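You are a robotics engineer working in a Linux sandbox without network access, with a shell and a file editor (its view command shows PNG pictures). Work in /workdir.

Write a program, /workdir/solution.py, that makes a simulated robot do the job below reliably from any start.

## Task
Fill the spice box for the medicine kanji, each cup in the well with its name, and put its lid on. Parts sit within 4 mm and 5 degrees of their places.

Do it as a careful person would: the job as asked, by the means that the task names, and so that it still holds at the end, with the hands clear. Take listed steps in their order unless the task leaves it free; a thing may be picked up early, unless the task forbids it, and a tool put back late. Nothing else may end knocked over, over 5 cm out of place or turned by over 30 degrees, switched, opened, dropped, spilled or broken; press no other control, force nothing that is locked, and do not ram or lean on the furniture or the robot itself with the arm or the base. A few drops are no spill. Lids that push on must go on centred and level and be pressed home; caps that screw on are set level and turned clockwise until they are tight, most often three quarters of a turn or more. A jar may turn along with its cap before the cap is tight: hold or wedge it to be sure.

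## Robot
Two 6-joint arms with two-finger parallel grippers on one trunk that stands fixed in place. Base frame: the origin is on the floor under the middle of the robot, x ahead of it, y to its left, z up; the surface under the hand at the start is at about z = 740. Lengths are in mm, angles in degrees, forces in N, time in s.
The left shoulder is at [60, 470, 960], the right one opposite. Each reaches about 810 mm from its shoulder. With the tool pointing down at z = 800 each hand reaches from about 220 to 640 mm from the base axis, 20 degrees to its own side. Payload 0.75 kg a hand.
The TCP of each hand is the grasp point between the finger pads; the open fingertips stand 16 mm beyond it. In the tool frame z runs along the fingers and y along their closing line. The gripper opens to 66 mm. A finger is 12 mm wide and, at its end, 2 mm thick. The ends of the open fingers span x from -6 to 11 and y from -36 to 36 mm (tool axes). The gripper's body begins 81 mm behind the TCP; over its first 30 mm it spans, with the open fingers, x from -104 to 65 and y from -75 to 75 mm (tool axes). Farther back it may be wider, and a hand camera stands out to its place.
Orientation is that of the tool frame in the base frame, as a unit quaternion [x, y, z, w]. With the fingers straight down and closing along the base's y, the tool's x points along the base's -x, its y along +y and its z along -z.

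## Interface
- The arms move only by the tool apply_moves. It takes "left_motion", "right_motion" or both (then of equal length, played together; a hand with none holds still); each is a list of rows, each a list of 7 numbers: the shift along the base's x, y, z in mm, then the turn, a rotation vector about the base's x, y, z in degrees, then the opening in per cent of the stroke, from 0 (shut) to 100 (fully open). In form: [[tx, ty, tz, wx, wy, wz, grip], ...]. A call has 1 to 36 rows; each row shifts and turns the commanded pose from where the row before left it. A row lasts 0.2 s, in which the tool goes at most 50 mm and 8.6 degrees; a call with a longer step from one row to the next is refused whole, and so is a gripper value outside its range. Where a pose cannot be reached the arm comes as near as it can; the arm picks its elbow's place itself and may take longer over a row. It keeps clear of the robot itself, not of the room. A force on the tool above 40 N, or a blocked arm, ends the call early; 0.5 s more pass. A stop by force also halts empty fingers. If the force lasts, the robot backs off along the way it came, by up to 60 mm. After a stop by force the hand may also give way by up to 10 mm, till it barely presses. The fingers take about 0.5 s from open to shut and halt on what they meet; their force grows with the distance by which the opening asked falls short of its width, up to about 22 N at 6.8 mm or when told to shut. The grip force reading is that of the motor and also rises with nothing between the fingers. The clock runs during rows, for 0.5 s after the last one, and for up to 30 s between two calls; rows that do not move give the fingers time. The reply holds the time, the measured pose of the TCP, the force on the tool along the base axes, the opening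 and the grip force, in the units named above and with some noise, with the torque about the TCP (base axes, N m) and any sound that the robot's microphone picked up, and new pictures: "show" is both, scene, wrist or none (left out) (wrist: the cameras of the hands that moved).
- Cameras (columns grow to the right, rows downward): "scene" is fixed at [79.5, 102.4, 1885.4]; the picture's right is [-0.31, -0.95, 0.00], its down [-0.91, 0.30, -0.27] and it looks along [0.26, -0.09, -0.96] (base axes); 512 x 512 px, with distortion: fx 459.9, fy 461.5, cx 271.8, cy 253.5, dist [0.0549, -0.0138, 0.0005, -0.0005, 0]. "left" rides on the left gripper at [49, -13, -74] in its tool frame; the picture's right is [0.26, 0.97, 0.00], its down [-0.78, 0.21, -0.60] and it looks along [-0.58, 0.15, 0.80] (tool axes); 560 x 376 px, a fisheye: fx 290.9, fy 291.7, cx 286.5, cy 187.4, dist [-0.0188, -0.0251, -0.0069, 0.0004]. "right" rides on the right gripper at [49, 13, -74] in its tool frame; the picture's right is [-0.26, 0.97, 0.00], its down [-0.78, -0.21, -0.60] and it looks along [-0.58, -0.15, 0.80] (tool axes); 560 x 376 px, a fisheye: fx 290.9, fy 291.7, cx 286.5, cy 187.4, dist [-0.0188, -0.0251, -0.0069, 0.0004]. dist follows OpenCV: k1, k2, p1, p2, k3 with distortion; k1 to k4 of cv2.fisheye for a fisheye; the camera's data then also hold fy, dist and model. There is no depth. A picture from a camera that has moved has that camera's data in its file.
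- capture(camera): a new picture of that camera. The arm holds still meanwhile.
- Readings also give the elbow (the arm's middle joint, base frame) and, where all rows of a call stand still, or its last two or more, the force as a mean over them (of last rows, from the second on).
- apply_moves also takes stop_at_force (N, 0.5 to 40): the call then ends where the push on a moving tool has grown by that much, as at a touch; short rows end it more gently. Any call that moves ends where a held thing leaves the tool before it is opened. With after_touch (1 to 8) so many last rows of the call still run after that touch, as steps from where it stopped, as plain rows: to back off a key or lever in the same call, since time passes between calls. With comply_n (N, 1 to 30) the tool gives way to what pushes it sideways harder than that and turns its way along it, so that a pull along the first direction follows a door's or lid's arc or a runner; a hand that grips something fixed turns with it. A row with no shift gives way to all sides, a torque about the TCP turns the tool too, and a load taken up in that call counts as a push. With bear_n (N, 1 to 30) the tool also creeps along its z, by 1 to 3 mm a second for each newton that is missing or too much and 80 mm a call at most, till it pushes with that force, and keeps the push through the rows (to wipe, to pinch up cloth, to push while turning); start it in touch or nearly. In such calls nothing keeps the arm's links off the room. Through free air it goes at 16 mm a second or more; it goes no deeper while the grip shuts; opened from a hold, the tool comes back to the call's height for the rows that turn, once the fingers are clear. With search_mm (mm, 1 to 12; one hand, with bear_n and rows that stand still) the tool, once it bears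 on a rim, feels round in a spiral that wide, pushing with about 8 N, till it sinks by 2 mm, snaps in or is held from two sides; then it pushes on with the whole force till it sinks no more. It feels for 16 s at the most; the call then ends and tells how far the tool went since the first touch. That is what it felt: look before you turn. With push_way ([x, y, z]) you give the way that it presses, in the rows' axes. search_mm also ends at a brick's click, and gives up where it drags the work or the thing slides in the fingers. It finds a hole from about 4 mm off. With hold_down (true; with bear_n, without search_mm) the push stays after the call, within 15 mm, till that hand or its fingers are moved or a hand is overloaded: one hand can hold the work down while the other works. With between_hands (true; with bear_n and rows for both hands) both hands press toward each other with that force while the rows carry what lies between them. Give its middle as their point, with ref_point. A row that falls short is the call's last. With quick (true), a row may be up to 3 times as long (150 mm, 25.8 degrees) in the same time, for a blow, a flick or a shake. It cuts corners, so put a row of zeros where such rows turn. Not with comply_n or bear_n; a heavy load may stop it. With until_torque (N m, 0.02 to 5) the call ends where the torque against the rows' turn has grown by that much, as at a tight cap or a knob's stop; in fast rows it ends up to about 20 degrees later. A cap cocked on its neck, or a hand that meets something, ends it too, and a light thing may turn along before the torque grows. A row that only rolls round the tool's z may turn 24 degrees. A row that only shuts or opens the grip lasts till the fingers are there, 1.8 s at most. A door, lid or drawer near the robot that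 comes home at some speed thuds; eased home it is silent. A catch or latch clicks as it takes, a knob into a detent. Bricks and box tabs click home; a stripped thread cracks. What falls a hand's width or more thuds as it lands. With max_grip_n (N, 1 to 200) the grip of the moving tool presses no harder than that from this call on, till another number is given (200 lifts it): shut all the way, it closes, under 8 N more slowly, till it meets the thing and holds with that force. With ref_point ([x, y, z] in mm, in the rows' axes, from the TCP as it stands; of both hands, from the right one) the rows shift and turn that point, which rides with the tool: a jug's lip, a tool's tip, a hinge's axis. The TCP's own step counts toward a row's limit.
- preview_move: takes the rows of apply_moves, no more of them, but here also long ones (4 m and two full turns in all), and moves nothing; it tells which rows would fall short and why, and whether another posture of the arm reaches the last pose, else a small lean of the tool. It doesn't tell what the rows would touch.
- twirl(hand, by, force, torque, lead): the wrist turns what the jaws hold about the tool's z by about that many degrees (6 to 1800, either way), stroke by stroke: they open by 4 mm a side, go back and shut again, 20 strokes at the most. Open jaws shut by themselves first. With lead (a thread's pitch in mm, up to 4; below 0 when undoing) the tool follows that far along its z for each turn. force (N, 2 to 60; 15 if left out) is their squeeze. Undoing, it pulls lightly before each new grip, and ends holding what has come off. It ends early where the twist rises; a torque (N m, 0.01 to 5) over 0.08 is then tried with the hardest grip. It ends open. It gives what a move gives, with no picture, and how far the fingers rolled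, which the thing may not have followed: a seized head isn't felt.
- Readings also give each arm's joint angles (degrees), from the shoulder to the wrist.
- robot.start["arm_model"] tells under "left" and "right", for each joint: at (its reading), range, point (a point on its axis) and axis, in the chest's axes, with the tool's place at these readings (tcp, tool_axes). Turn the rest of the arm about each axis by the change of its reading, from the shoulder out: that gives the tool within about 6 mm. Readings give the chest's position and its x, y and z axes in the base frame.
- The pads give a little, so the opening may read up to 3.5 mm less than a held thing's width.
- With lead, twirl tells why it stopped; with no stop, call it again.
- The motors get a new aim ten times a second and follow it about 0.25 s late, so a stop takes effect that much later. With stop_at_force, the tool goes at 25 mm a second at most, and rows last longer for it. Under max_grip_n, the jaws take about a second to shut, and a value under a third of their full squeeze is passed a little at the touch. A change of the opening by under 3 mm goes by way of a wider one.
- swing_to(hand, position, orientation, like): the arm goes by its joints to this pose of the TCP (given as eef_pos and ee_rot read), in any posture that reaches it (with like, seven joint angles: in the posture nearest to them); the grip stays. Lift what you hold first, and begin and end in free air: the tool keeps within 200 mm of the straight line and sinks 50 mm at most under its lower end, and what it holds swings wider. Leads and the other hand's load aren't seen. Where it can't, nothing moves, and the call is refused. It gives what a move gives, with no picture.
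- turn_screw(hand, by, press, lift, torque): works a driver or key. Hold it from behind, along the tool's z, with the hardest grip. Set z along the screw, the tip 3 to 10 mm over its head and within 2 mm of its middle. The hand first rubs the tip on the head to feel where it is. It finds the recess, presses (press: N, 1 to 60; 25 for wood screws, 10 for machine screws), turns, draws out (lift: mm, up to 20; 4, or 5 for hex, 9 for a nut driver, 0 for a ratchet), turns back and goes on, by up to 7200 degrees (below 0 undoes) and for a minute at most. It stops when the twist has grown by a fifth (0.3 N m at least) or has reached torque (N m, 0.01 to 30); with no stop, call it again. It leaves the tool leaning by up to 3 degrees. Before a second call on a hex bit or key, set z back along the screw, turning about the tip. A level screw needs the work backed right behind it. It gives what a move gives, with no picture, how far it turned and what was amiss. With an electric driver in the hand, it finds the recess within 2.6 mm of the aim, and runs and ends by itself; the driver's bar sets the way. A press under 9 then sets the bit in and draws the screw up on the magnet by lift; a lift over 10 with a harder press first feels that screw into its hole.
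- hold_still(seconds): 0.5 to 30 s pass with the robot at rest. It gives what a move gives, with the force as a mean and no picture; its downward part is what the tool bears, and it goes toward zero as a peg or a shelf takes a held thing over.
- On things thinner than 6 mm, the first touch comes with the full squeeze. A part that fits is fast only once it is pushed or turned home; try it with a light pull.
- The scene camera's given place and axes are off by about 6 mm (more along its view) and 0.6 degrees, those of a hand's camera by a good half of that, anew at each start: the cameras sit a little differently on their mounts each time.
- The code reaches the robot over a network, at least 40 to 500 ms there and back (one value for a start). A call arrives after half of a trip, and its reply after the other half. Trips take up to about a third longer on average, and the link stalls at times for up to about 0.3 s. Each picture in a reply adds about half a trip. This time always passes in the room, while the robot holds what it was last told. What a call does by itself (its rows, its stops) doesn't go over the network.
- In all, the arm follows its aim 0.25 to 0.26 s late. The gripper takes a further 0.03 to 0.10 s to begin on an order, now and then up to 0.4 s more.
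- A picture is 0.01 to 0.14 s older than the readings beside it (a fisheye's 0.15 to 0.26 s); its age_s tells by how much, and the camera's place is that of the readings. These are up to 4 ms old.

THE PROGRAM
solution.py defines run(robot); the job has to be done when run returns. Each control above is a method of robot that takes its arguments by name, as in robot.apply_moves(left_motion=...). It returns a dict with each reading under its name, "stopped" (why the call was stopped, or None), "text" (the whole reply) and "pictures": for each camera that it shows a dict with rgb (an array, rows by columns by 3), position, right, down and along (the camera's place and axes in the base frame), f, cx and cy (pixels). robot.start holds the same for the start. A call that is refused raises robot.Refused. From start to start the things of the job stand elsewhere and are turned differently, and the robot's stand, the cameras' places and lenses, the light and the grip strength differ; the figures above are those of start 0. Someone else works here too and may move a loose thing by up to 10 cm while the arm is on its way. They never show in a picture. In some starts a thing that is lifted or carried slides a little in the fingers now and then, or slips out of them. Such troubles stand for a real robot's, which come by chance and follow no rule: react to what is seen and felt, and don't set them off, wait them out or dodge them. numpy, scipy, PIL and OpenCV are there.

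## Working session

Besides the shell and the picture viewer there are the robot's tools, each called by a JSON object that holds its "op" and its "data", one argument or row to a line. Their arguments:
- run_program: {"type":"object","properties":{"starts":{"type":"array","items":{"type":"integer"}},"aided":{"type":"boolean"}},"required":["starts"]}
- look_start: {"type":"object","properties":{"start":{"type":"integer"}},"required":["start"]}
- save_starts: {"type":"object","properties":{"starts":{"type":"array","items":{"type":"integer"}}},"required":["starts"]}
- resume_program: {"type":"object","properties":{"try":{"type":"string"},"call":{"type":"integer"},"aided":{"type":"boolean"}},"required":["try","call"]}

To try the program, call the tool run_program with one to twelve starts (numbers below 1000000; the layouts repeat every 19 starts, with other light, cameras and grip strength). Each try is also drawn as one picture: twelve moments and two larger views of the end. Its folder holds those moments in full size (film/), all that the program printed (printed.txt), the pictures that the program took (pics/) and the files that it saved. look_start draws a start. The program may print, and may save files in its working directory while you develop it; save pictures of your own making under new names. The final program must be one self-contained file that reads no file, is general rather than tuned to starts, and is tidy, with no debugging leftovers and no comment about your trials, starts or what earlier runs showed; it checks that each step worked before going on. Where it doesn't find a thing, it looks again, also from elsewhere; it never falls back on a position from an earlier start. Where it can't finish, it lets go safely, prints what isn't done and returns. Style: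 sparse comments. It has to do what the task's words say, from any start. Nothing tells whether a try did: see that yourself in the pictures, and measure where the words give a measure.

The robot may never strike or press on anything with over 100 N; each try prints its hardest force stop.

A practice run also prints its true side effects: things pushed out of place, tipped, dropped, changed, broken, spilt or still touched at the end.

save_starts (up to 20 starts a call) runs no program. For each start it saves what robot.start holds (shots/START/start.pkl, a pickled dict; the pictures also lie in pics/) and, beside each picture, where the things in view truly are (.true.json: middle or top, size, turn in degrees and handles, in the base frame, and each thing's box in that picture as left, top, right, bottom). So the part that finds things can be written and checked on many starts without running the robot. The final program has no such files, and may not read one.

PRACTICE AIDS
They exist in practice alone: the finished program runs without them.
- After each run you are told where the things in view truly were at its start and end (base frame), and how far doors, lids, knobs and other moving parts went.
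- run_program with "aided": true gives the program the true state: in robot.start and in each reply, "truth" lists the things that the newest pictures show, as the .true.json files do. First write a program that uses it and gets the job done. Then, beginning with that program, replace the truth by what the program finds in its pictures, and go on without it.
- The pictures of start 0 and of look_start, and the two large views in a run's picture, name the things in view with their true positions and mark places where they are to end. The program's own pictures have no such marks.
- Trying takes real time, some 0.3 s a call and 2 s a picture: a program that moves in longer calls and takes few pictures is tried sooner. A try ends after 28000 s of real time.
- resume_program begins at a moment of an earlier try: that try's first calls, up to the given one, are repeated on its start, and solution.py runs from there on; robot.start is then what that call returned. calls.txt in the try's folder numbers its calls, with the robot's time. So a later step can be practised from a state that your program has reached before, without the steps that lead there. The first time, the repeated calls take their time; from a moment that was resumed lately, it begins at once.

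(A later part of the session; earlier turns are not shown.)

```bash
cd /workdir && sed -n 185,280p src/b_view.py; cat src/d_world.py
```

```text
                      wall_edges(eye, BOX_R, LID_H, 0, 96)])


def box_edges(eye, cups=None):
    """The mouths and labels of the empty wells, and the rims of the cups (well: top) in the others."""
    cups, parts = cups or {}, [np.zeros((0, 6))]
    for well in np.delete(WELLS, list(cups), 0):
        mouth = circle(well - UP * CHAMFER, WELL_R)
        out = unit(mouth[:, :3] - (well - UP * CHAMFER))
        masked = ((eye - mouth[:, :3]) * (out - UP)).sum(1) > 0
        mouth[masked, :3] += CHAMFER * (out[masked] + UP)
        label = circle(well - UP * WELL_DEPTH, LABEL_R, 24)
        crossing = label[:, :3] + (eye - label[:, :3]) * WELL_DEPTH / (eye[2] + WELL_DEPTH)
        parts += [mouth, label[norm(crossing - well) < WELL_R - 3]]
    edges = np.vstack(parts)
    for top in cups.values():
        rays = eye - edges[:, :3]
        for height in (SEATED / 2, SEATED):
            passing = edges[:, :3] + rays * (height - edges[:, 2:3]) / rays[:, 2:]
            clear = norm((passing - top)[:, :2]) > CUP_R + 2
            edges, rays = edges[clear], rays[clear]
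    return np.vstack([edges] + [rim_edges(eye - top, 36) + np.r_[top, 0, 0, 0] for top in cups.values()])


def search_box(view, near, half, yaws=range(0, 60, 3), filled=(), pitches=(0,)):
    """The best match of the seven wells, or of the cups in them, within half of near."""
    step, best = 1.5, (-1.0, None, None)
    for pitch in pitches:
        nod = turn(pitch * unit(np.cross(near - view.pos, UP)))
        grid = (level_grid(at_height(near, BOX_TOP), half + BOX_R, step) - view.pos) @ nod.T + view.pos
        mouths = cv2.dilate(view.rings(grid, WELL_R), np.ones((3, 3)))
        rims = cv2.dilate(view.rings(grid + SEATED * UP, CUP_R), np.ones((3, 3))) if filled else None
        for yaw in yaws:
            cells = WELLS @ turn(UP * yaw).T / step
            score = sum(cv2.warpAffine(rims if i in filled else mouths, np.float32([[1, 0, -col], [0, 1, -row]]),
                                       mouths.shape) for i, (row, col, _) in enumerate(cells)) / len(WELLS)
            cell = np.unravel_index(score.argmax(), score.shape)
            if score[cell] > best[0]:
                best = score[cell], grid[cell], nod @ turn(UP * yaw)
    return best


def label_pixels(view, pos, rot, centre, radii):
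    """What shows of some circles on a well's label."""
    eye, well = (view.pos - pos) @ rot, WELLS[norm(WELLS - centre).argmin()]
    points = np.vstack([circle(centre, radius, 16)[:, :3] for radius in radii])
    crossing = points + (eye - points) * WELL_DEPTH / (eye[2] + WELL_DEPTH)
    points = points @ rot.T + pos
    return sample(view.rgb, view.project(points))[view.sees(points) & (norm(crossing - well) < WELL_R - 2)]


def label_match(view, pos, rot):
    """How well the wells' dots show the spices' colours if the box lies so."""
    match = 0.0
    for well, name in zip(WELLS, ORDER):
        dot, paper = (label_pixels(view, pos, rot, well + DOT, radii) for radii in ((2, 5), (10,)))
        if min(len(dot), len(paper)) > 7:
            seen = np.log((np.median(dot, 0) + 10) / (np.median(paper, 0) + 10))
            wanted = np.log(np.array(SPICES[name]) / 250)
            seen, wanted = seen - 0.7 * seen.mean(), unit(wanted - 0.7 * wanted.mean())
            match += (seen @ wanted - 2 * norm(np.cross(seen, wanted))) / (norm(seen) + 0.1)
    return match


def colour_cast(views):
    """A camera's gains of red, green and blue, from the white labels in its (view, box fit) pairs."""
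    pixels = np.vstack([label_pixels(view, fit.pos, fit.rot, well - WELL_DEPTH * UP, (6, 10, 14, 18))
                        for view, fit in views for well in WELLS])
    pixels = pixels[(pixels.max(1) < 245) & (pixels.min(1) > 60)]
    if len(pixels) < 30:
        raise Trouble("the wells' labels were not made out")
    return np.median(pixels / pixels[:, 1:2], 0)


def search_cup(view, near, half):
    """The best fit of a standing cup within half of near."""
    fits = []
    for rise in (-5, 0, 4):
        grid = level_grid(near + rise * UP, half + CUP_R + 5, 1.0)
        score = view.rings(grid, CUP_R) * (norm((grid - near)[..., :2]) < half)
        for _ in range(2):
            top = grid[np.unravel_index(score.argmax(), score.shape)]
            score[norm(grid - top) < 4] = 0
            fits.append(view.fit(cup_edges, top, np.eye(3), [4, 4, 3, 0.7, 0.7, 0.1], (5, 4, 3, 2, 2), 80))
    whole = best_of(fits)
    rim = view.fit(rim_edges, whole.pos, np.eye(3), [2, 2, 1.5, 0.7, 0.7, 0.1], (3, 2, 2))
    return rim._replace(quality=(rim.quality + whole.quality) / 2)


def search_lid(view, guesses):
    """The best fit of the lid near one of some guesses (place, turn, how far off, how many degrees off)."""
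    peaks = []
    for near, rot, half, slack in guesses:
        plane = level_grid(np.zeros(3), half + BOX_R + 10, 2.0)
        score = sum(view.rings((plane + height * UP) @ rot.T + near, radius)
                    for height, radius in ((LID_H, BOX_R - 1), (LID_H + 2, GROOVE_R), (KNOB[2], KNOB_AXES[0])))

# ---------------------------------------------------------------- finding things

class Cup:
    """A standing cup, with how badly it fits each spice, and whether it has been seen from near by."""

    def __init__(self, top, costs):
        self.top, self.costs, self.studied = top, costs, False

    def cost(self, name):
        return self.costs[list(SPICES).index(name)]


def name_cups(cups, names):
    """The best match of names to cups. A name that fits none of them is left out."""
    rows, cols = linear_sum_assignment([[cup.cost(name) for cup in cups] + [24.0] * len(names) for name in names])
    return {names[row]: cups[col] for row, col in zip(rows, cols) if col < len(cups)}


def spot_cups(views, box):
    """Whatever looks like a cup standing beside the box in several views."""
    grid = level_grid(np.array([450.0, 130.0, CUP_TOP]), (280, 560), 1.5)
    maps, weights = [], []
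    for view in views:
        seen = cv2.blur(view.sees(grid).astype(np.float32), (35, 35))
        maps.append(view.rings(grid, CUP_R))
        weights.append((seen > 0.7) * seen * ((view.pos[2] - CUP_TOP) / norm(grid - view.pos)) ** 3)
    score = sum(cv2.dilate(rings, np.ones((7, 7))) * weight for rings, weight in zip(maps, weights))
    score = cv2.blur(score / (sum(weights) + 0.03), (5, 5))
    score *= (norm(grid - at_height(box, CUP_TOP)) > BOX_R + 15) & (grid[..., 0] < 695)
    cups = []
    while score.max() > 0.42 and len(cups) < 16:
        row, col = np.unravel_index(score.argmax(), score.shape)
        patch, seen = np.s_[max(row - 5, 0):row + 6, max(col - 5, 0):col + 6], []
        for view, rings, weight in zip(views, maps, weights):
            top = grid[patch].reshape(-1, 3)[rings[patch].argmax()]
            trust, costs = weight[row, col] * max(rings[patch].max(), 0) ** 2, spice_costs(view, top)
            if trust > 0 and costs is not None:
                seen.append((top, costs, trust))
        if seen:
            tops, costs, trusts = zip(*seen)
            doubt = 50 * max(0.65 - score[row, col], 0)
            cups.append(Cup(np.average(tops, 0, trusts), np.average(costs, 0, trusts) + doubt))
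            cups[-1].score = round(float(score[row, col]), 2)  #D
        score[norm(grid - grid[row, col]) < 1.7 * CUP_R] = 0
    return cups


def flat_places(views, cups):
    """A grid of places, and at each the height of the bare table or tray if a cup could stand there."""
    grid = level_grid(np.array([400.0, 0.0, TABLE + 2]), 240, 3.0)
    wood, tray = np.zeros((2, *grid.shape[:2]))
    for view in views:
        free = view.free.copy()
        for top in cups:
            view.hide(cylinder(top, CUP_R + 4, CUP_H))
        colours = np.minimum(sample(view.rgb, view.project(grid)) / view.cast, 255 / view.cast.max())
        red, green, blue = np.moveaxis(colours, -1, 0)
        seen, view.free = view.sees(grid), free
        wood += seen & (red > 1.15 * green) & (green > 1.15 * blue) & (red > 90)
        tray += seen & (red < 1.15 * green) & (red < 1.35 * blue) & (green > 130)
    wood, tray = (wood > 0) & (wood >= tray / 2), tray > 2 * wood
    for top in cups:
        under = norm(grid - at_height(top, grid[0, 0, 2])) < CUP_R + 14
        around = ndimage.binary_dilation(under, iterations=3) & ~under
        (tray if tray[around].sum() > wood[around].sum() else wood)[under] = True
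    rooms = [3.0 * ndimage.distance_transform_edt(ndimage.binary_closing(kind, iterations=2)) for kind in (wood, tray)]
    grid[..., 2] = np.where(rooms[1] > rooms[0], TABLE + 4, TABLE)
    return grid.reshape(-1, 3), np.maximum(rooms[0], rooms[1] - 8).ravel() - CUP_R



def guess_strays(views, site, floor):
    """The best guesses (middle, axis) for a cup in any pose near site, with its lowest point at floor."""
    axes = np.array([tipped(*slant)[:, 2] for slant in SLANTS])
    ring, end = circle(np.zeros(3), CUP_R, 20), np.r_[CUP_H / 2 * UP, 0, 0, 0]
    model = np.vstack([ring + end, ring[ring[:, 0] > 1] - end] + [segment(ring[i, :3] - end[:3], ring[i, :3] + end[:3], 6) for i in (5, 15)])
    lifts, guesses = (resting_height(axes) - 27)[:, None] * UP, []
    for middle in level_grid(at_height(site, floor + 27), 78, 39).reshape(-1, 3):
        grid, total, weight = level_grid(middle, 21, 3).reshape(-1, 3), 0.0, 0.5
        for view, maps in views:
            facing = axes * np.where(axes @ (view.pos - middle) > 0, 1, -1)[:, None]
            side = unit(np.cross(facing, view.pos - middle))
            frames = np.stack([np.cross(side, facing), side, facing], 1)
            uv, normals = view.outline(model[:, :3] @ frames + middle + lifts[:, None], model[:, 3:] @ frames)
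            bins = np.round(np.arctan2(normals[..., 1], normals[..., 0]) * 12 / np.pi).astype(int) % 12
            stride = [1, view.free.shape[1]]
            pixels = (np.round(view.project(grid)).astype(int) @ stride)[:, None, None] \
                + np.round(uv - view.project(middle)).astype(int) @ stride
            seen = view.free.take(pixels[:, ::4, ::2], mode="clip").mean((1, 2)) * view.sees(grid)
            total = total + maps.take(pixels + bins * view.free.size, mode="clip").mean(2) * (seen > 0.5)[:, None]
            weight = weight + (seen * (seen > 0.5))[:, None]
        cell, k = np.unravel_index((total / weight).argmax(), total.shape)
        guesses.append(((total / weight).max(), grid[cell] + lifts[k], axes[k]))
    return [guess[1:] for guess in sorted(guesses, key=lambda guess: -guess[0])[:5]]


def lettering(view, middle, rot):
    """Summed grain and count of samples at the foot, the waist and the top of a cup's wall."""
    heights = np.arange(-20, 20.1, 0.5)
    wall = (circle(np.zeros(3), CUP_R, 120)[:, None, :3] + heights[:, None] * UP) @ rot.T + middle
    out = circle(np.zeros(3), 1, 120)[:, None, :3] @ rot.T
    seen = (view.sees(wall) & ((unit(view.pos - wall) * out).sum(2) > 0.45))[:, 2:-2]
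    light = np.log(sample(view.rgb, view.project(wall)).mean(2) + 10)
    grain, heights = abs(light[:, 4:] - 2 * light[:, 2:-2] + light[:, :-4]) * seen, heights[2:-2]
    return np.array([(grain[:, band].sum(), seen[:, band].sum()) for band in (heights < -7, abs(heights) < 4, heights > 7)])


def fit_stray(view, middle, axis, box, spread=(2, 2, 1.5, 2, 2, 2), reaches=(5, 3, 2, 2)):
    rot = axis_rot(axis)

    def contour(eye):
        edges = barrel_edges(eye)
        points = edges[:, :3] @ rot.T + middle
        sunk = (points[:, 2] < BOX_TOP - 2) & (norm((points - box)[:, :2]) < STEP_R)
        return edges if sunk.sum() > len(edges) - 20 else edges[~sunk]

    return view.fit(contour, middle, rot, spread, reaches, 90)


def could_lie(middle, axis, box, box_rot):
    """Whether a cup in this pose keeps out of the box's wood, and has something under it."""
    core = (cylinder(middle + 17 * axis, CUP_R - 6, 34, axis_rot(axis)) - box) @ box_rot
    hollow = (norm((core[:, None] - WELLS)[..., :2]).min(1) < WELL_R) & (core[:, 2] > -WELL_DEPTH)
    inside = (norm(core[:, :2]) < STEP_R + 3) & (core[:, 2] < 0) & ~hollow
    afloat = middle[2] - resting_height(axis) > TABLE + 16 and norm((middle - box)[:2]) > BOX_R + 20 and axis[2] < 0.98
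    return not inside.any() and not afloat


def find_stray(views, site, box, box_rot):
    """The best fit of a cup in any pose near site. Its labels, next to the mouth, tell which way up it is."""
    mapped, best = [(view, view.edge_maps()) for view in views], (0.0, site, UP)
    for floor in TABLE + np.array([2, 14, 27, 40, 49, 59]):
        for middle, axis in guess_strays(mapped, site, floor):
            for options in (((4, 4, 3, 6, 6, 6), (7, 5, 4, 3)), ()):
                fits = [fit_stray(view, middle, axis, box, *options) for view in views]
                qualities = np.array([fit.quality for fit in fits])
                middle = np.average([fit.pos for fit in fits], 0, qualities ** 2 + 1e-6)
                axis = unit(np.average([fit.rot[:, 2] for fit in fits], 0, qualities ** 2 + 1e-6))
            grain, count = sum(lettering(view, middle, axis_rot(axis)) for view in views).T
            foot, waist, top = grain / (count + 200)
            labelled = np.clip((abs(top - foot) - waist) / 0.04, 0, 1)
            merit = 0.5 * qualities.mean() + 0.5 * np.sort(qualities)[-2] + 0.25 * labelled
            merit -= 0.3 * (not could_lie(middle, axis, box, box_rot))
            if merit > best[0]:
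                best = merit, middle, axis if top > foot or axis[2] > 0.8 else -axis
                note('merit', q=qualities, l=(foot, waist, top))  #D
    return best
```

```bash
cd /workdir && cat src/e_job.py
```

```text
# ---------------------------------------------------------------- the job

class Job:
    def __init__(self, robot):
        self.left, self.right = self.arms = Arm(robot, "left"), Arm(robot, "right")
        self.box, self.box_rot = np.array([420.0, -80.0, BOX_TOP]), np.eye(3)
        self.box_seen, self.table_views, self.flat, self.front = False, [], None, 0.0
        self.cups, self.filled = {}, {}
        self.lid_home, self.covered = None, False
        self.active, self.put_back = self.right, None
        self.lost_at, self.empty_places, self.vain_searches = self.box, [], 0

    def use(self, arm):
        """Get the other arm out of this one's way."""
        for other in self.arms:
            if other is not arm and not other.parked:
                self.active = other
                other.move(*other.route(np.array([320.0, 380.0 * other.side, 980.0]), hand_rot(-20 * other.side, 0)))
                other.parked = True
        if arm:
            arm.parked, self.active = False, arm

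    def persist(self, step, done, tries, failure):
        """Repeat a step, clearing up after each mishap, till it is done."""
        for _ in range(tries):
            if not attempt(step):
                self.recover()
            if done():
                return
        raise GiveUp(failure)

    def recover(self):
        """Put back what the hand still holds, open it and lift it clear."""
        arm = self.active
        if self.put_back:
            # A fall is noticed late: it lies some way back.
            way = arm.came_from - arm.pos
            self.lost_at = arm.pos + unit(way) * min(norm(way), 140)
        for _ in range(2):
            if arm.holding and self.put_back:
                attempt(self.put_back)
        self.put_back = None
        attempt(arm.set_grip, OPEN)
        attempt(arm.move, (at_height(arm.pos, max(arm.pos[2], CLEAR)), arm.rot))

    # The box, and the arms' calibration on it

    def well(self, index):
        return self.box + self.box_rot @ WELLS[index]

    def glimpse_box(self, arm):
        """Where the box roughly is, and the picture of it. A faint match is looked at from elsewhere."""
        best, aim, picture = 0.28, self.box, None
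        for swing in (0, 0, -22, 22):
            shot = arm.shoot(*arm.route(*arm.swung(arm.viewpoint(aim, 0, -5, 320), swing)))
            score, pos, _ = search_box(arm.view(shot), self.box, 200, pitches=(-4, -2, 0, 2, 4))
            note('glimpse', arm=arm.name, score=score, pos=pos)  #D
            if score > best:
                best, aim, picture = score, at_height(pos, BOX_TOP), shot
            if best > 0.45:
                break
        if not picture:
            raise Trouble("the box was not found")
        return aim, picture

    def study_box(self, arm):
        """Calibrate an arm on several pictures of the box. Returns the box's pose and the pictures."""
        self.use(arm)
        arm.offsets = np.zeros(6)
        near, first = self.glimpse_box(arm)
        middle, shots, sightings = arm.viewpoint(near, 0, 5, 270, 17), [first], []
        for pose in (arm.swung(middle, 12), arm.viewpoint(near, 30, 5, 230), arm.viewpoint(near, 0, 25, 210),
                     arm.viewpoint(near, -30, 10, 230), arm.swung(middle, -12)):
            shots.append(arm.shoot(*arm.route(*pose)))
            note('cal', arm=arm.name)  #D
        if not arm.find_mount(shots):
            raise Trouble(f"the {arm.name} fingers were not made out")
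        for shot in shots:
            view = arm.view(shot)
            _, pos, rot = search_box(view, near, 30, pitches=(0,) if sightings else (-4, -2, 0, 2, 4))
            fit = view.fit(box_edges, pos, rot, [15] * 3 + [6] * 3, (10, 8, 6, 4, 3, 2, 2), 100)
            print('cal', arm.name, round(fit.quality, 2), fit.pos)  #D
            if fit.quality > 0.6:
                sightings.append(arm.sighting(shot, fit))
                near, facing, worst = arm.calibrate(sightings)
        if len(sightings) < 5 or worst > 5:
            raise Trouble(f"the {arm.name} camera's pictures of the box do not agree")
        print('cal', arm.offsets, worst, arm.mount_shift)  #D
        return near, facing, shots

    def set_up(self):
        """Calibrate both arms, bring them into one frame, and read which well is which."""
        self.box, rot, right_shots = self.study_box(self.right)
        seen, _, left_shots = self.study_box(self.left)
        sweeps = np.radians([np.cross(UP, self.box - self.right.shoulder), -np.cross(UP, seen - self.left.shoulder)])
        angles = np.linalg.solve(sweeps[:, :2].T, (seen - self.box)[:2])
        if norm(angles) > 4:
            self.use(self.right)
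            if norm(self.glimpse_box(self.right)[0] - self.box) > 15:
                raise Trouble("the box was moved meanwhile")
        for arm, angle in zip((self.right, self.left), angles):
            arm.offsets[0] += angle * arm.axes[0, 2]
        self.box, rot = self.right.swung((self.box, rot), angles[0])
        matches = np.zeros(6)
        for arm, shots in ((self.right, right_shots), (self.left, left_shots)):
            fits = [(view, view.fit(box_edges, self.box, rot, [5] * 3 + [2] * 3, least=100)) for view in map(arm.view, shots)]
            fits = [(view, fit) for view, fit in fits if fit.quality > 0.6]
            if not fits:
                raise Trouble("the box was moved meanwhile")
            arm.cast = colour_cast(fits)
            matches += [sum(label_match(view, fit.pos, fit.rot @ turn(UP * 60 * k)) for view, fit in fits) for k in range(6)]
        self.table_views = [self.right.view(shot) for shot in right_shots]
        if np.diff(np.sort(matches))[-1] < 5:
            raise Trouble("the wells' labels were not made out")
        self.box_rot, self.box_seen = rot @ turn(UP * 60 * matches.argmax()), True
        print('box', self.box, heading(self.box_rot[:, 0]), angles, matches, 100 * self.left.cast, 100 * self.right.cast)  #D
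        for arm in self.arms: note('calibrated', arm=arm.name, offsets=arm.offsets, mount_shift=arm.mount_shift, mount_rot=arm.mount_rot, cast=arm.cast, box=self.box, yaw=heading(self.box_rot[:, 0]))  #D

    def track_box(self, view, half=0):
        """Correct the box's pose; where it is not as expected, search within half of there."""
        def fit_from(pos, rot, spread):
            return view.fit(lambda eye: box_edges(eye, self.filled), pos, rot, spread, (10, 7, 5, 3, 2, 2), 60)

        fit = fit_from(at_height(self.box, BOX_TOP), level(self.box_rot), [3, 3, 2.5, 0.5, 0.5, 0.7])
        if half and fit.quality < 0.6:
            yaws = heading(self.box_rot[:, 0]) + np.arange(-27, 28, 3)
            other = fit_from(*search_box(view, self.box, half, yaws, self.filled)[1:], [5, 5, 3, 0.5, 0.5, 3])
            print('  box searched %.2f %.2f' % (fit.quality, other.quality))  #D
            fit = other if other.quality > fit.quality + 0.05 else fit
        print('  box q %.2f' % fit.quality, fit.pos - self.box, turned(fit.rot @ level(self.box_rot).T), np.sqrt(np.diag(fit.cov))[:3])  #D
        note('box', fit=tuple(fit), filled=self.filled, arm=self.active.name)  #D
        self.box_seen = fit.quality > 0.5
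        if self.box_seen:
            self.box, self.box_rot = fit.pos, fit.rot
        return self.box_seen

    def find_box(self):
        arm = self.right
        self.use(arm)
        for swing, distance in ((0, 230), (0, 320), (-20, 320), (20, 320)):
            view = arm.look(*arm.route(*arm.swung(arm.viewpoint(self.box, 0, 5, distance), swing)))
            if self.track_box(view, distance / 2):
                return
        raise Trouble("the box was not found")

    # Finding the cups

    def names_left(self):
        return [name for name in SPICES if name not in ORDER[:len(self.filled)]]

    def rename(self, cups):
        self.cups = name_cups(cups, self.names_left())

    def tops(self, but=None):
        return [cup.top for cup in self.cups.values() if cup is not but]

    def overlook(self, arm):
        self.use(arm)
        views = []
        for bearing, radius in ((-45, 470), (-28, 490), (-12, 490), (4, 460), (5, 290), (-25, 270), (-55, 290)):
            pos = at_height(arm.shoulder + turn(UP * bearing * arm.side) @ [radius, 0, 0], TABLE + 250)
            views.append(arm.look(*arm.route(pos, hand_rot(bearing * arm.side, -12))))
            note('survey', arm=arm.name)  #D
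        return views

    def survey(self, views):
        cups = []
        for cup in spot_cups(views, self.box):
            known = [other for other in self.cups.values() if norm(other.top - cup.top) < 15 and other.studied]
            if known:
                cup.costs, cup.studied = known[0].costs, True
            if known or all(norm(place - cup.top) > 15 for place in self.empty_places):
                cups.append(cup)
        self.rename(cups)
        print('cups', {name: (cup.top[:2].round().tolist(), cup.score, round(float(cup.cost(name)))) for name, cup in self.cups.items()}, len(cups))  #D
        self.flat = flat_places(views + self.table_views, self.tops())
        self.front = min([self.box[0] - BOX_R + CUP_R] + [top[0] for top in self.tops()])

    def locate(self, name):
        views = []
        for arm in self.arms:
            views += self.overlook(arm)
            self.survey(views)
            if name in self.cups:
                return
        self.rescue(name)

    def see_cup(self, name, view, half):
        cup = self.cups[name]
        fit = search_cup(view, cup.top, half)
        print('  cup q %.2f' % fit.quality, fit.pos - cup.top, fit.pos[2].round(1), turned(fit.rot))  #D
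        note('cup', arm=self.active.name, name=name, fit=tuple(fit))  #D
        if fit.quality < 0.6 or abs(fit.pos[2] - cup.top[2]) > 12:
            self.lost_at = self.cups.pop(name).top
            self.empty_places.append(self.lost_at)
            raise Trouble(f"the {name} cup is not where it was")
        cup.top = fit.pos

    def identify(self, name, view):
        cup = self.cups[name]
        costs = close_costs(view, cup.top)
        print('  close', costs[list(SPICES).index(name)].round(1), np.sort(costs)[:2], np.sort(cup.costs)[:2])  #D
        cup.costs, cup.studied = cup.costs / 2 + costs, True
        cup.costs -= min(map(cup.cost, self.names_left()))
        self.rename(list(self.cups.values()))
        if self.cups.get(name) is not cup:
            raise Trouble(f"this is not the {name} cup")

    # Moving the cups

    def facing(self, arm, point, lean, others):
        """The hand's turn at a cup's place that leaves the fingers most room; None if it is out of reach."""
        swings = np.arange(-40, 41, 5)
        rots = [hand_rot(arm.bearing(point) + swing, lean) for swing in swings]
        fingers = point + np.array([[42 * rot[:, 1], -42 * rot[:, 1]] for rot in rots])
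        gaps = norm((fingers[:, :, None] - np.reshape(others, (-1, 3)))[..., :2]) - CUP_R
        costs = np.clip(16 - gaps, 0, None).sum((1, 2)) + (swings / 15) ** 2
        return next((rots[i] for i in costs.argsort() if arm.reaches(point, rots[i])), None)

    def plan(self, cup, goal):
        """An arm that can take this cup to goal at one lean, and the hand's turn at both ends."""
        others = self.tops(cup) + [self.well(index) for index in self.filled]
        for lean in (12, 15, 8, 18, 4, 21, 0, 24, 27):
            for arm in self.arms:
                rots = [self.facing(arm, at_height(point, CUP_TOP), lean, others) for point in (cup.top, goal)]
                if all(rot is not None for rot in rots):
                    print('  plan', arm.name, lean)  #D
                    return arm, *rots
        return None

    def free_places(self, but=None):
        """Flat places for a cup, with the room to spare at each."""
        places, room = self.flat
        margin = np.minimum(room - 4, norm((places - self.box)[:, :2]) - BOX_R - CUP_R - 15)
        for top in self.tops(but):
            margin = np.minimum(margin, norm((places - top)[:, :2]) - 2 * CUP_R - 17)
        good = (margin > 0) & (places[:, 0] > max(270, self.front - 25))
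        return places[good], margin[good]

    def relay_place(self, cup):
        """A free flat place that both arms reach."""
        places, margin = self.free_places(cup)
        far = np.max([norm((places - arm.shoulder)[:, :2]) for arm in self.arms], 0)
        if not (far < 665).any():
            self.cups = {}
            raise Trouble("there is no free place to hand a cup over")
        return places[(np.minimum(margin, 15) - 0.1 * np.maximum(far - 590, 0) - 100 * (far > 665)).argmax()]

    def pick(self, arm, name, rot):
        """Take a cup by its top; returns its pose in the hand."""
        self.use(arm)
        cup = self.cups[name]
        view = arm.look(*arm.route(cup.top - rot @ (arm.camera + 150 * turn([0, -24, 0])[:, 2]), rot))
        self.see_cup(name, view, 32)
        self.identify(name, view)
        sink = PINCH_DEPTH * UP + rot @ PINCH
        self.see_cup(name, arm.hover(cup.top - sink, rot, 37), 12)
        arm.come_down(cup.top - sink, rot)
        print('  grasp', (arm.pos - cup.top + sink) @ turn(UP * arm.bearing(arm.pos)))  #D
        if norm(arm.pos - cup.top + sink) > 5:
            raise Trouble(f"the hand did not get round the {name} cup")
        self.lost_at = self.cups.pop(name).top
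        arm.set_grip(0)
        note('grasped', arm=arm.name, name=name, top=cup.top)  #D
        print('  width', arm.width)  #D
        if not 42 < arm.width < 53:
            raise Trouble(f"the {name} cup was not gripped")
        held, home = ((cup.top - arm.pos) @ arm.rot * [1, 0, 1], arm.rot.T), cup.top - CUP_H * UP
        self.put_back = lambda: self.set_down(arm, name, cup, held, home, rot)
        return held

    def see_held(self, arm, view, held):
        """The held cup's pose in the hand, or None."""
        def fit_from(slide, tip):
            rot = turn(tip * arm.rot[:, 1]) @ arm.rot @ held[1]
            pos = arm.pos + arm.rot @ held[0] - slide * UP + PINCH_DEPTH * (rot - arm.rot @ held[1])[:, 2]
            return view.fit(cup_edges, pos, rot, [2, 2, 3, 2, 2, 0.1], (10, 7, 5, 3, 2, 2), 100)

        fit = fit_from(0, 0)
        if fit.quality < 0.66:
            fit = best_of(fit_from(slide, tip) for slide in (0, 5, 10, 15) for tip in (-20, -10, 0, 10, 20))
            print('  held searched')  #D
        now = (fit.pos - arm.pos) @ arm.rot, arm.rot.T @ fit.rot
        print('  held q %.2f' % fit.quality, now[0], now[0] - held[0], turned(now[1] @ held[1].T), arm.width)  #D
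        note('held', arm=arm.name, fit=tuple(fit), before=held)  #D
        view.hide(cylinder(fit.pos, CUP_R + 1, CUP_H, fit.rot))
        return now if fit.quality > 0.5 else None

    def let_go(self, arm):
        arm.set_grip(2 * CUP_R + 8)
        arm.move((arm.pos + 35 * UP, arm.rot), step=10, still=0)
        arm.grip, self.put_back = 100.0, None

    def set_down(self, arm, name, cup, held, place, rot):
        held = self.see_held(arm, arm.look(*arm.route(at_height(hand_for(place, rot, held), CLEAR), rot)), held) or held
        rot = upright(rot, held)
        goal = hand_for(place, rot, held)
        arm.move((arm.above(goal, rot, 25), rot), step=15)
        arm.move((arm.above(goal, rot, 8), rot), step=12)
        arm.move((goal - 6 * UP, rot), step=4)
        print('  set down', arm.pos - goal)  #D
        cup.top = at_height(arm.pos + arm.rot @ held[0], place[2] + CUP_H)
        self.cups[name] = cup
        self.let_go(arm)

    def insert(self, arm, index, held, rot):
        def hand_at(depth):
            return hand_for(self.well(index) - depth * UP, rot, held)

        def depth():
            return (hand_at(0) - arm.pos)[2]

        aside = at_height(hand_at(0), CLEAR) - unit(at_height(rot[:, 2] - rot[:, 0], 0)) * (110 * norm(rot[:2, 2]) + 5)
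        view = arm.look(*arm.route(*arm.swung((aside, rot), 7.5 * arm.side)))
        held = self.see_held(arm, view, held)
        if not held:
            raise Trouble("the cup does not sit well in the hand")
        if not self.track_box(view, 110) or arm.spare_reach(at_height(hand_at(0), CLEAR), rot) < 3:
            raise Trouble("the box is not where it was")
        for _ in range(4):
            rot = upright(rot, held)
            view = arm.hover(hand_at(-2), rot, 25)
            held = self.see_held(arm, view, held) or held
            if not self.track_box(view) and not self.track_box(view, 110):
                raise Trouble("the box is not where it was")
            if norm((hand_at(0) - arm.pos)[:2]) > 20:
                arm.move((at_height(arm.pos, CLEAR), rot))
                continue
            note('hover', arm=arm.name, index=index, box=self.box, rot=self.box_rot)  #D
            arm.come_down(hand_at(-2), rot)
            B = turn(UP * arm.bearing(arm.pos))  #D
            print('  entry', (arm.pos - hand_at(-2)) @ B, turned(arm.rot @ rot.T))  #D
            note('entry', arm=arm.name, index=index)  #D
            arm.move((hand_at(9), rot), step=4)
            print('  depth', (arm.pos - hand_at(0)) @ B, arm.reply[arm.name + '_contact_force'])  #D
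            if depth() < 5:
                ring = circle(hand_at(depth()), 2.0, 8)[:, :3]
                arm.move(*[(pos, rot) for pos in ring], (hand_at(depth()), rot))
                print('  wiggled', (arm.pos - hand_at(0)) @ B, arm.reply[arm.name + '_contact_force'])  #D
            if depth() >= 5:
                break
            arm.move((arm.pos + 45 * UP, rot), step=10)
        else:
            raise Trouble("the cup did not go into its well")
        room = hand_at(0)[2] - 20.5 - self.well(index)[2]
        arm.move((hand_at(min(room, WELL_DEPTH + 2)), rot), step=4)
        print('  bottom', room.round(1), (arm.pos - hand_at(0)) @ B, arm.reply[arm.name + '_contact_force'])  #D
        self.let_go(arm)
        if not self.check_seat(arm, index):
            self.lost_at = self.well(index)
            raise Trouble("the cup does not sit in its well")

    def check_seat(self, arm, index):
        for swing in (0, 30):
            view = arm.look(*arm.route(*arm.viewpoint(self.well(index), swing, 5, 190)))
            self.filled[index] = WELLS[index] + SEATED * UP
            self.track_box(view, 110)
            fit = view.fit(rim_edges, self.well(index) + SEATED * UP, np.eye(3), [2, 2, 2, 1, 1, 0.1], (5, 3, 2, 2))
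            off = (fit.pos - self.box) @ self.box_rot - self.filled[index]
            print('  seated q %.2f' % fit.quality, off, turned(fit.rot))  #D
            note('seated', arm=arm.name, index=index, fit=tuple(fit))  #D
            if fit.quality > 0.55 and norm(off[:2]) < 3.5 and off[2] < 5:
                self.filled[index], self.empty_places = self.filled[index] + at_height(off, 0), []
                return True
        del self.filled[index]
        return False

    def bring_cup(self, index):
        """One leg of a cup's way: into its well or, where no arm reaches both, to a place between the arms."""
        name = ORDER[index]
        print(name)  #D
        if not self.box_seen:
            self.find_box()
        if name not in self.cups:
            return self.locate(name)
        cup = self.cups[name]
        plan = self.plan(cup, self.well(index))
        if plan:
            arm, start, end = plan
            return self.insert(arm, index, self.pick(arm, name, start), end)
        place = self.relay_place(cup)
        print('  relay', place)  #D
        plan = self.plan(cup, place)
        if not plan:
            del self.cups[name]
            raise Trouble(f"the {name} cup is out of reach")
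        arm, start, end = plan
        self.set_down(arm, name, cup, self.pick(arm, name, start), place, end)
```

```bash
cd /workdir && cat src/f_rescue.py src/g_lid.py src/h_run.py; cat dev/mk.sh dev/sum.sh; ls dev
```

```text
    # A cup that has fallen

    def nearest_arm(self, point):
        return min(self.arms, key=lambda arm: norm((point - arm.shoulder)[:2]) - 60 * (arm is self.active))

    def look_round(self, site, spread, distance):
        """Look for a stray cup from three sides, with the known cups left out."""
        arm, views = self.nearest_arm(site), []
        self.use(arm)
        for swing, lean in ((-spread, 10), (0, -15), (spread, 10)):
            view = arm.look(*arm.route(*arm.viewpoint(site, swing, lean, distance, 28)))
            note('near', arm=arm.name)  #D
            tops = self.tops() + [self.box + self.box_rot @ top for top in self.filled.values()]
            for top, fit in [(top, search_cup(view, top, 12)) for top in tops]:
                view.hide(cylinder(fit.pos if fit.quality > 0.5 else top, CUP_R + 1, CUP_H if norm((top - self.box)[:2]) > BOX_R else SEATED), 2)
            views.append(view)
        found = find_stray(views, site, self.box, self.box_rot)
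        print('  stray', site[:2], '%.2f' % found[0], found[1], round(tilt_of(found[2])), round(heading(found[2])))  #D
        note('stray', site=site, found=found, tops=tops, box=self.box)  #D
        return found

    def search_stray(self, name):
        """Search outwards from where the cup was lost; a doubtful find is looked at again."""
        def within_sight(point):
            return np.clip(point, [270, -500, CUP_TOP - 20], [620, 700, CUP_TOP + 20])

        sites = level_grid(np.array([445.0, 100.0 - 65 * self.vain_searches, 0]), (135, 540), 135).reshape(-1, 3)
        sites = sorted([self.lost_at, *sites], key=lambda site: norm((site - self.lost_at)[:2]))
        for site in sites:
            merit, middle, axis = self.look_round(within_sight(at_height(site, 0)), 45, 215)
            if 0.57 < merit < 0.95:
                first = middle
                merit, middle, axis = self.look_round(within_sight(first), 60, 195)
                merit += 0.27 if norm(middle - first) < 20 else 0.13
            if merit >= 0.95:
                return middle, axis
        self.vain_searches, self.empty_places = self.vain_searches + 1, []
        raise (Trouble if self.vain_searches < 2 else GiveUp)(f"the {name} cup was not found")

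    def crowding(self, pos, rot):
        """How deep the open hand would reach into the things round it."""
        points = HAND[:, :3] @ rot.T + pos
        things = [np.r_[top, CUP_R] for top in self.tops()] + [np.r_[self.box, BOX_R], np.r_[pos[:2], TABLE + 5, 1000]]
        things = np.array(things + [np.r_[self.box + self.box_rot @ top, CUP_R] for top in self.filled.values()])
        depth = np.minimum(things[:, 3] + 2 - norm((points[:, None] - things[:, :3])[..., :2]), things[:, 2] + 4 - points[:, 2:])
        depth = np.maximum(depth.max(1), points[:, 0] - max(FRONT + 60, pos[0] + 50))
        return np.maximum(depth, 0) @ HAND[:, 3]

    def plan_rescue(self, middle, axis):
        """A grip across a tipped cup from which a lean of the hand brings it near enough to upright."""
        tilt, options = tilt_of(axis), []
        for arm in self.arms:
            towards = (heading(axis) - arm.bearing(middle) + 180) % 360 - 180
            swings, rolls = ([np.clip(towards, -160, 160)], range(-24, 25, 8)) if tilt > 8 else (range(-90, 91, 15), [0])
            for swing, lean, roll in product(swings, range(-30, 26, 5), rolls):
                rot = turn(roll * axis) @ hand_rot(arm.bearing(middle) + swing, lean)
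                if not arm.reaches(middle, rot):
                    continue
                left = tilt + lean - 45
                cost = (max(left, 0) / 10) ** 2 + 30 * (left > 36) + ((tilt + lean) / 40) ** 2 + (lean / 30) ** 2
                cost += abs(towards - swing) / 5 * (tilt > 8) + abs(swing) / 100 + abs(roll) / 2
                for ahead, aside in product((-8, 0, 8, 13), (-9, -5, 0, 5, 9)):
                    offset = ahead * axis + aside * rot[:, 1] - rot @ PINCH
                    extra = self.crowding(middle + offset, rot) + abs(ahead - 3) / 8 + abs(aside) / 5
                    options.append((cost + extra, arm, offset, rot))
        if not options:
            raise Trouble("the fallen cup is out of reach")
        best = min(options, key=lambda option: option[0])  #D
        print('  rescue plan %.1f' % best[0], best[1].name, best[2] @ best[3], best[1].swing(middle, best[3]).round(), tilt_of(-best[3][:, 2]).round(), self.crowding(middle + best[2], best[3]).round(1))  #D
        return min(options, key=lambda option: option[0])[1:]

    def rescue(self, name):
        middle, axis = self.search_stray(name)
        self.lost_at, index = middle, ORDER.index(name)
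        if norm(middle - self.well(index) - (SEATED - CUP_H / 2) * UP) < 8 and self.check_seat(self.active, index):
            return
        arm, offset, rot = self.plan_rescue(middle, axis)
        self.use(arm)
        back = unit(UP - rot[2, 1] * rot[:, 1])
        arm.move(*arm.route(middle + offset + 75 * back, rot))
        view = arm.look((middle + offset + 55 * back, rot), step=10)
        starts = level_grid(middle, 10, 2.5).reshape(-1, 3)
        fit = best_of(fit_stray(view, start, axis, self.box, (3, 3, 2, 3, 3, 3)) for start in starts)
        print('  stray q %.2f' % fit.quality, fit.pos - middle, fit.rot[:, 2] - axis)  #D
        note('strayhover', arm=arm.name, fit=tuple(fit))  #D
        if fit.quality < 0.4:
            raise Trouble(f"the fallen {name} cup is not where it was")
        goal = fit.pos + offset
        arm.move((goal + 40 * back, rot), step=8)
        arm.come_down(goal, rot)
        print('  stray grasp', arm.pos - goal, arm.reply[arm.name + '_contact_force'])  #D
        if arm.pos[2] - goal[2] > 8:
            raise Trouble(f"the hand did not get round the fallen {name} cup")
        arm.set_grip(0)
        print('  stray width', arm.width)  #D
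        if not 42 < arm.width < 55:
            raise Trouble(f"the fallen {name} cup was not gripped")
        held = (fit.pos - arm.pos) @ arm.rot * [1, 0, 1], unit(axis @ arm.rot * [1, 0, 1])
        self.put_back = lambda: self.stand_up(arm, name, *held)
        self.stand_up(arm, name, *held)

    def stand_up(self, arm, name, middle, axis):
        """Set the held cup on a free place, so near to upright that it settles on its foot."""
        lean = np.clip(np.degrees(np.arctan2(-axis[0], -axis[2])), -10, 45)
        places, margins = self.free_places()
        options = []
        for place, margin in list(zip(places, margins))[::len(places) // 300 + 1]:
            for swing in (-110, -90, -70, 70, 90, 110) if lean > 15 else (-30, 0, 30):
                rot = hand_rot(arm.bearing(place) + swing, lean)
                up = rot @ axis
                pos = place + resting_height(up) * UP + at_height(up, 0) * CUP_H * 0.6 - rot @ middle
                if arm.reaches(pos, rot):
                    cost = abs(norm((place - arm.shoulder)[:2]) - 450) / 40 + norm(pos - arm.pos) / 150 + abs(swing) / 100
                    options.append((cost + self.crowding(pos, rot) - 0.3 * min(margin, 25), place, pos, rot))
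        if not options:
            raise Trouble("there is no free place for the cup")
        cost, place, pos, rot = min(options, key=lambda option: option[0])
        print('  stand up %.1f' % cost, place, lean.round(), arm.swing(pos, rot).round(), self.crowding(pos, rot).round(1), tilt_of(rot @ axis).round())  #D
        arm.move((at_height(arm.pos, max(arm.pos[2] + 40, CLEAR + 20)), arm.rot), step=20, still=0)
        arm.move(*arm.route(at_height(pos, CLEAR + 20), rot), (pos + 25 * UP, rot))
        arm.move((pos + 8 * UP, rot), step=8)
        arm.move((pos - 5 * UP, rot), step=4)
        print('  stood', arm.pos - pos, arm.reply[arm.name + '_contact_force'])  #D
        arm.set_grip(OPEN)
        self.put_back, self.empty_places = None, []
        self.cups[name] = Cup(place + CUP_H * UP, np.zeros(len(SPICES)))
        arm.move((arm.pos + 40 * UP, rot), step=10)

    # The lid

    def see_lid(self, view, guesses, least=0.6):
        fit = search_lid(view, guesses)
        print('  lid q %.2f' % fit.quality, fit.pos, fit.pos - self.box, turned(fit.rot))  #D
        note('lid', arm='right', fit=tuple(fit))  #D
        return fit if fit.quality > least else None

    def lid_guesses(self, spot, half):
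        """The lid lies on the table or, once it has been moved, maybe on the box or leaning against it."""
        guesses = [(at_height(spot, TABLE), np.eye(3), half, 1)]
        if self.lid_home is not None:
            guesses += [(self.box + rise * UP, np.eye(3), 100, 4) for rise in (-STEP_H, 10)]
            guesses += [(self.box + turn(UP * way) @ [out, 0, rise], tipped(tilt, way), 45, 5)
                        for way in range(0, 360, 30) for out, rise, tilt in ((110, -6, 20), (180, -20, 12))]
        return guesses

    def find_lid(self):
        arm = self.right
        self.use(arm)
        spots = [arm.shoulder + turn(UP * bearing) @ [400, 0, 0] for bearing in (12, -15, 35)]
        if self.lid_home is not None:
            spots = [self.lost_at, self.box] + spots + [self.box + [-60, 130, 0]]
        for spot in spots:
            view = arm.look(*arm.route(*arm.viewpoint(at_height(spot, BOX_TOP), 0, -10, 310, 28)))
            lid = self.see_lid(view, self.lid_guesses(spot, 230))
            if lid:
                view = arm.look(*arm.route(*arm.viewpoint(lid.pos + KNOB, 0, 5, 200)))
                lid = self.see_lid(view, [(lid.pos, lid.rot, 20, 3)]) or self.see_lid(view, self.lid_guesses(lid.pos, 110))
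            if lid:
                return lid
        raise Trouble("the lid was not found")

    def lid_lean(self, lid):
        """The least lean of the hand that lets it carry the lid between here and the box."""
        arm = self.right
        for lean in range(5, 30, 2):
            ends = [(at_height(point, BOX_TOP + LID_CARRY + KNOB[2]), hand_rot(arm.bearing(point), lean))
                    for point in (lid.pos, self.box)]
            if all(arm.spare_reach(*end) > 35 for end in ends):
                return lean
        raise Trouble("the lid or the box is out of reach")

    def take_lid(self, lid, flat):
        """Take the lid by its knob. Returns where it hangs in the hand, and the hand's lean that keeps it level."""
        arm, lean = self.right, self.lid_lean(lid)
        self.lost_at = lid.pos
        pos, tilt = (at_height(lid.pos, TABLE), np.eye(3)) if flat else lid[:2]
        rot = tilt @ hand_rot(arm.bearing(pos), lean)
        offset = tilt @ KNOB - rot @ KNOB_PINCH
        arm.move(*arm.route(arm.above(pos + offset, rot, 90), rot), still=0)
        lid = self.see_lid(arm.hover(pos + offset, rot, 55), [(pos, tilt, 20, 1 if flat else 2)], 0.47)
        if not lid:
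            raise Trouble("the lid is not where it was")
        if flat:
            pos = at_height(lid.pos, np.clip(lid.pos[2], TABLE - 2, TABLE + 3))
        else:
            pos = lid.pos + (lid.rot - tilt) @ KNOB + UP
        arm.come_down(pos + offset, rot)
        print('  lid grasp', arm.pos - pos - offset, lean)  #D
        arm.set_grip(0)
        print('  lid width', arm.width, arm.pos - pos - offset)  #D
        if not 22 < arm.width < 32 or norm(arm.pos - pos - offset) > 7:
            raise Trouble("the lid's knob was not gripped")
        held = ((at_height(pos, TABLE) if flat else pos) - arm.pos) @ arm.rot * [1, 0, 1]
        self.put_back = lambda: self.lay_lid_down(held, lean)
        return held, lean

    def carry_lid(self, place, held, lean, depth):
        """Lower the lid's rim to depth under place, or till it rests. Returns the hand's place with the rim at place."""
        arm, rot = self.right, hand_rot(self.right.bearing(place), lean)
        goal, height = place - rot @ held, BOX_TOP + LID_CARRY - (rot @ held)[2]
        lifted = at_height(arm.pos, max(height, arm.pos[2] + 30))
        arm.move((lifted, arm.rot), (lifted, hand_rot(arm.bearing(lifted), lean)),
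                 (arm.above(goal, rot, height - goal[2]), rot), (arm.above(goal, rot, 40), rot), step=25)
        if arm.come_down(goal + 3 * UP, rot):
            print('  lid entry', arm.pos - goal)  #D
            arm.move((goal - depth * UP, rot), step=4)
        return goal

    def leave_lid(self):
        arm = self.right
        arm.set_grip(OPEN)
        self.put_back, self.lost_at = None, arm.pos
        arm.move((arm.pos + 50 * UP, arm.rot), step=15)

    def lay_lid_down(self, held, lean):
        self.carry_lid(self.lid_home, held, lean, 8)
        self.leave_lid()

    def press_lid_on(self, held, lean):
        arm = self.right
        goal = self.carry_lid(self.box, held, lean, STEP_H + 6)
        print('  lid down', arm.pos - goal, arm.reply['right_contact_force'])  #D
        arm.drive([], still=6, bear_n=10, push_way=[0, 0, -1])
        print('  lid pressed', arm.pos - goal, arm.reply['right_contact_force'])  #D
        # The knob may have slid in the fingers, so the hand's height tells only of a plain miss.
        if arm.pos[2] > goal[2] + 8:
            raise Trouble("the lid does not go down on the box")
        self.leave_lid()

    def lid_sits(self):
        """Whether the lid is centred, level and down on the box, as seen from two sides."""
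        arm, seat, fits = self.right, at_height(self.box, BOX_TOP - STEP_H), []
        for swing in (-40, 40):
            view = arm.look(*arm.route(*arm.viewpoint(self.box + 20 * UP, swing, 15, 230)))
            fits.append(self.see_lid(view, [(seat, np.eye(3), 20, 3)]))
        if not any(fits):
            return False
        lid = best_of(filter(None, fits))
        print('  lid sits', lid.pos - seat, tilt_of(lid.rot[:, 2]).round(1))  #D
        return norm((lid.pos - seat)[:2]) < 5 and lid.pos[2] < seat[2] + 1.5 and tilt_of(lid.rot[:, 2]) < 1.6

    def cover(self):
        lid = self.find_lid()
        if lid.pos[2] > TABLE + 10:
            return self.lay_lid_down(*self.take_lid(lid, False))
        if self.lid_home is None:
            self.lid_home = at_height(lid.pos, TABLE)
        self.find_box()
        self.press_lid_on(*self.take_lid(lid, True))
        self.covered = self.lid_sits()


def run(robot):
    np.set_printoptions(precision=1, suppress=True, linewidth=200)  #D
    job = Job(robot)
    try:
        job.persist(job.set_up, lambda: job.box_seen, 4, "the box was not made out")
        for index, name in enumerate(ORDER):
            job.persist(lambda: job.bring_cup(index), lambda: index in job.filled, 12, f"the {name} cup is not in its well")
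        job.persist(job.cover, lambda: job.covered, 8, "the lid does not sit on the box")
        print("The box is filled and its lid is on.")
    except GiveUp as reason:
        left = [f"the {name} cup" for name in ORDER[len(job.filled):]] + ["the lid"]
        print(f"Stopped: {reason}. Not in place: {', '.join(left)}.")
    attempt(job.use, None)
#!/bin/bash
# usage: mk.sh extra.py...
cd /workdir; cat src/[a-y]_*.py "$@" > dev/lib.py; cat dev/lib.py dev/rec.py > solution.py; python3 -m py_compile solution.py
#!/bin/bash
cd /workdir; for f in runs/$1_*/out.txt; do echo "$(dirname $f | cut -d_ -f2): $(grep -v '^ \|^cal\|^box\|^cups\|^[a-z]*$' $f | cut -c1-70 | tr '\n' '|') again $(grep -c '  again' $f) met $(grep -c '  met' $f) wig $(grep -c '  wiggled' $f) stray $(grep -c '  stray \[' $f)"; done
R.npy
__pycache__
afar.pkl
base.py
cam.py
close.pkl
col.pkl
cups.pkl
drops.py
ed.py
fit.py
kin.py
ld.py
lib.py
lib018.py
lib020.py
lib023.py
lib024.py
lib026.py
lib027.py
mk.sh
mont.py
rec.py
refs.pkl
replay.py
resume.py
src_v1
stats.py
stray.py
sum.sh
t1.py
t10.py
t11.py
t12.py
t13.py
t14.py
t15.py
t16.py
t17.py
t18.py
t19.py
t2.py
t20.py
t21.py
t22.py
t23.py
t24.py
t25.py
t26.py
t3.py
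t4.py
t5.py
t6.py
t7.py
t8.py
t9.py
u1.py
u10.py
u11.py
u12.py
u13.py
u14.py
u15.py
u16.py
u17.py
u18.py
u19.py
u2.py
u20.py
u21.py
u22.py
u3.py
u30.py
u31.py
u32.py
u33.py
u34.py
u35.py
u36.py
u37.py
u38.py
u39.py
u4.py
u40.py
u41.py
u42.py
u43.py
u44.py
u45.py
u46.py
u47.py
u48.py
u49.py
u5.py
u50.py
u51.py
u6.py
u7.py
u8.py
u9.py
x0.py
x1.py
x2.py
x3.py
x4.py
x5.py
x6.py
x7.py
x8.py
xdrop.py
xstate.py
```

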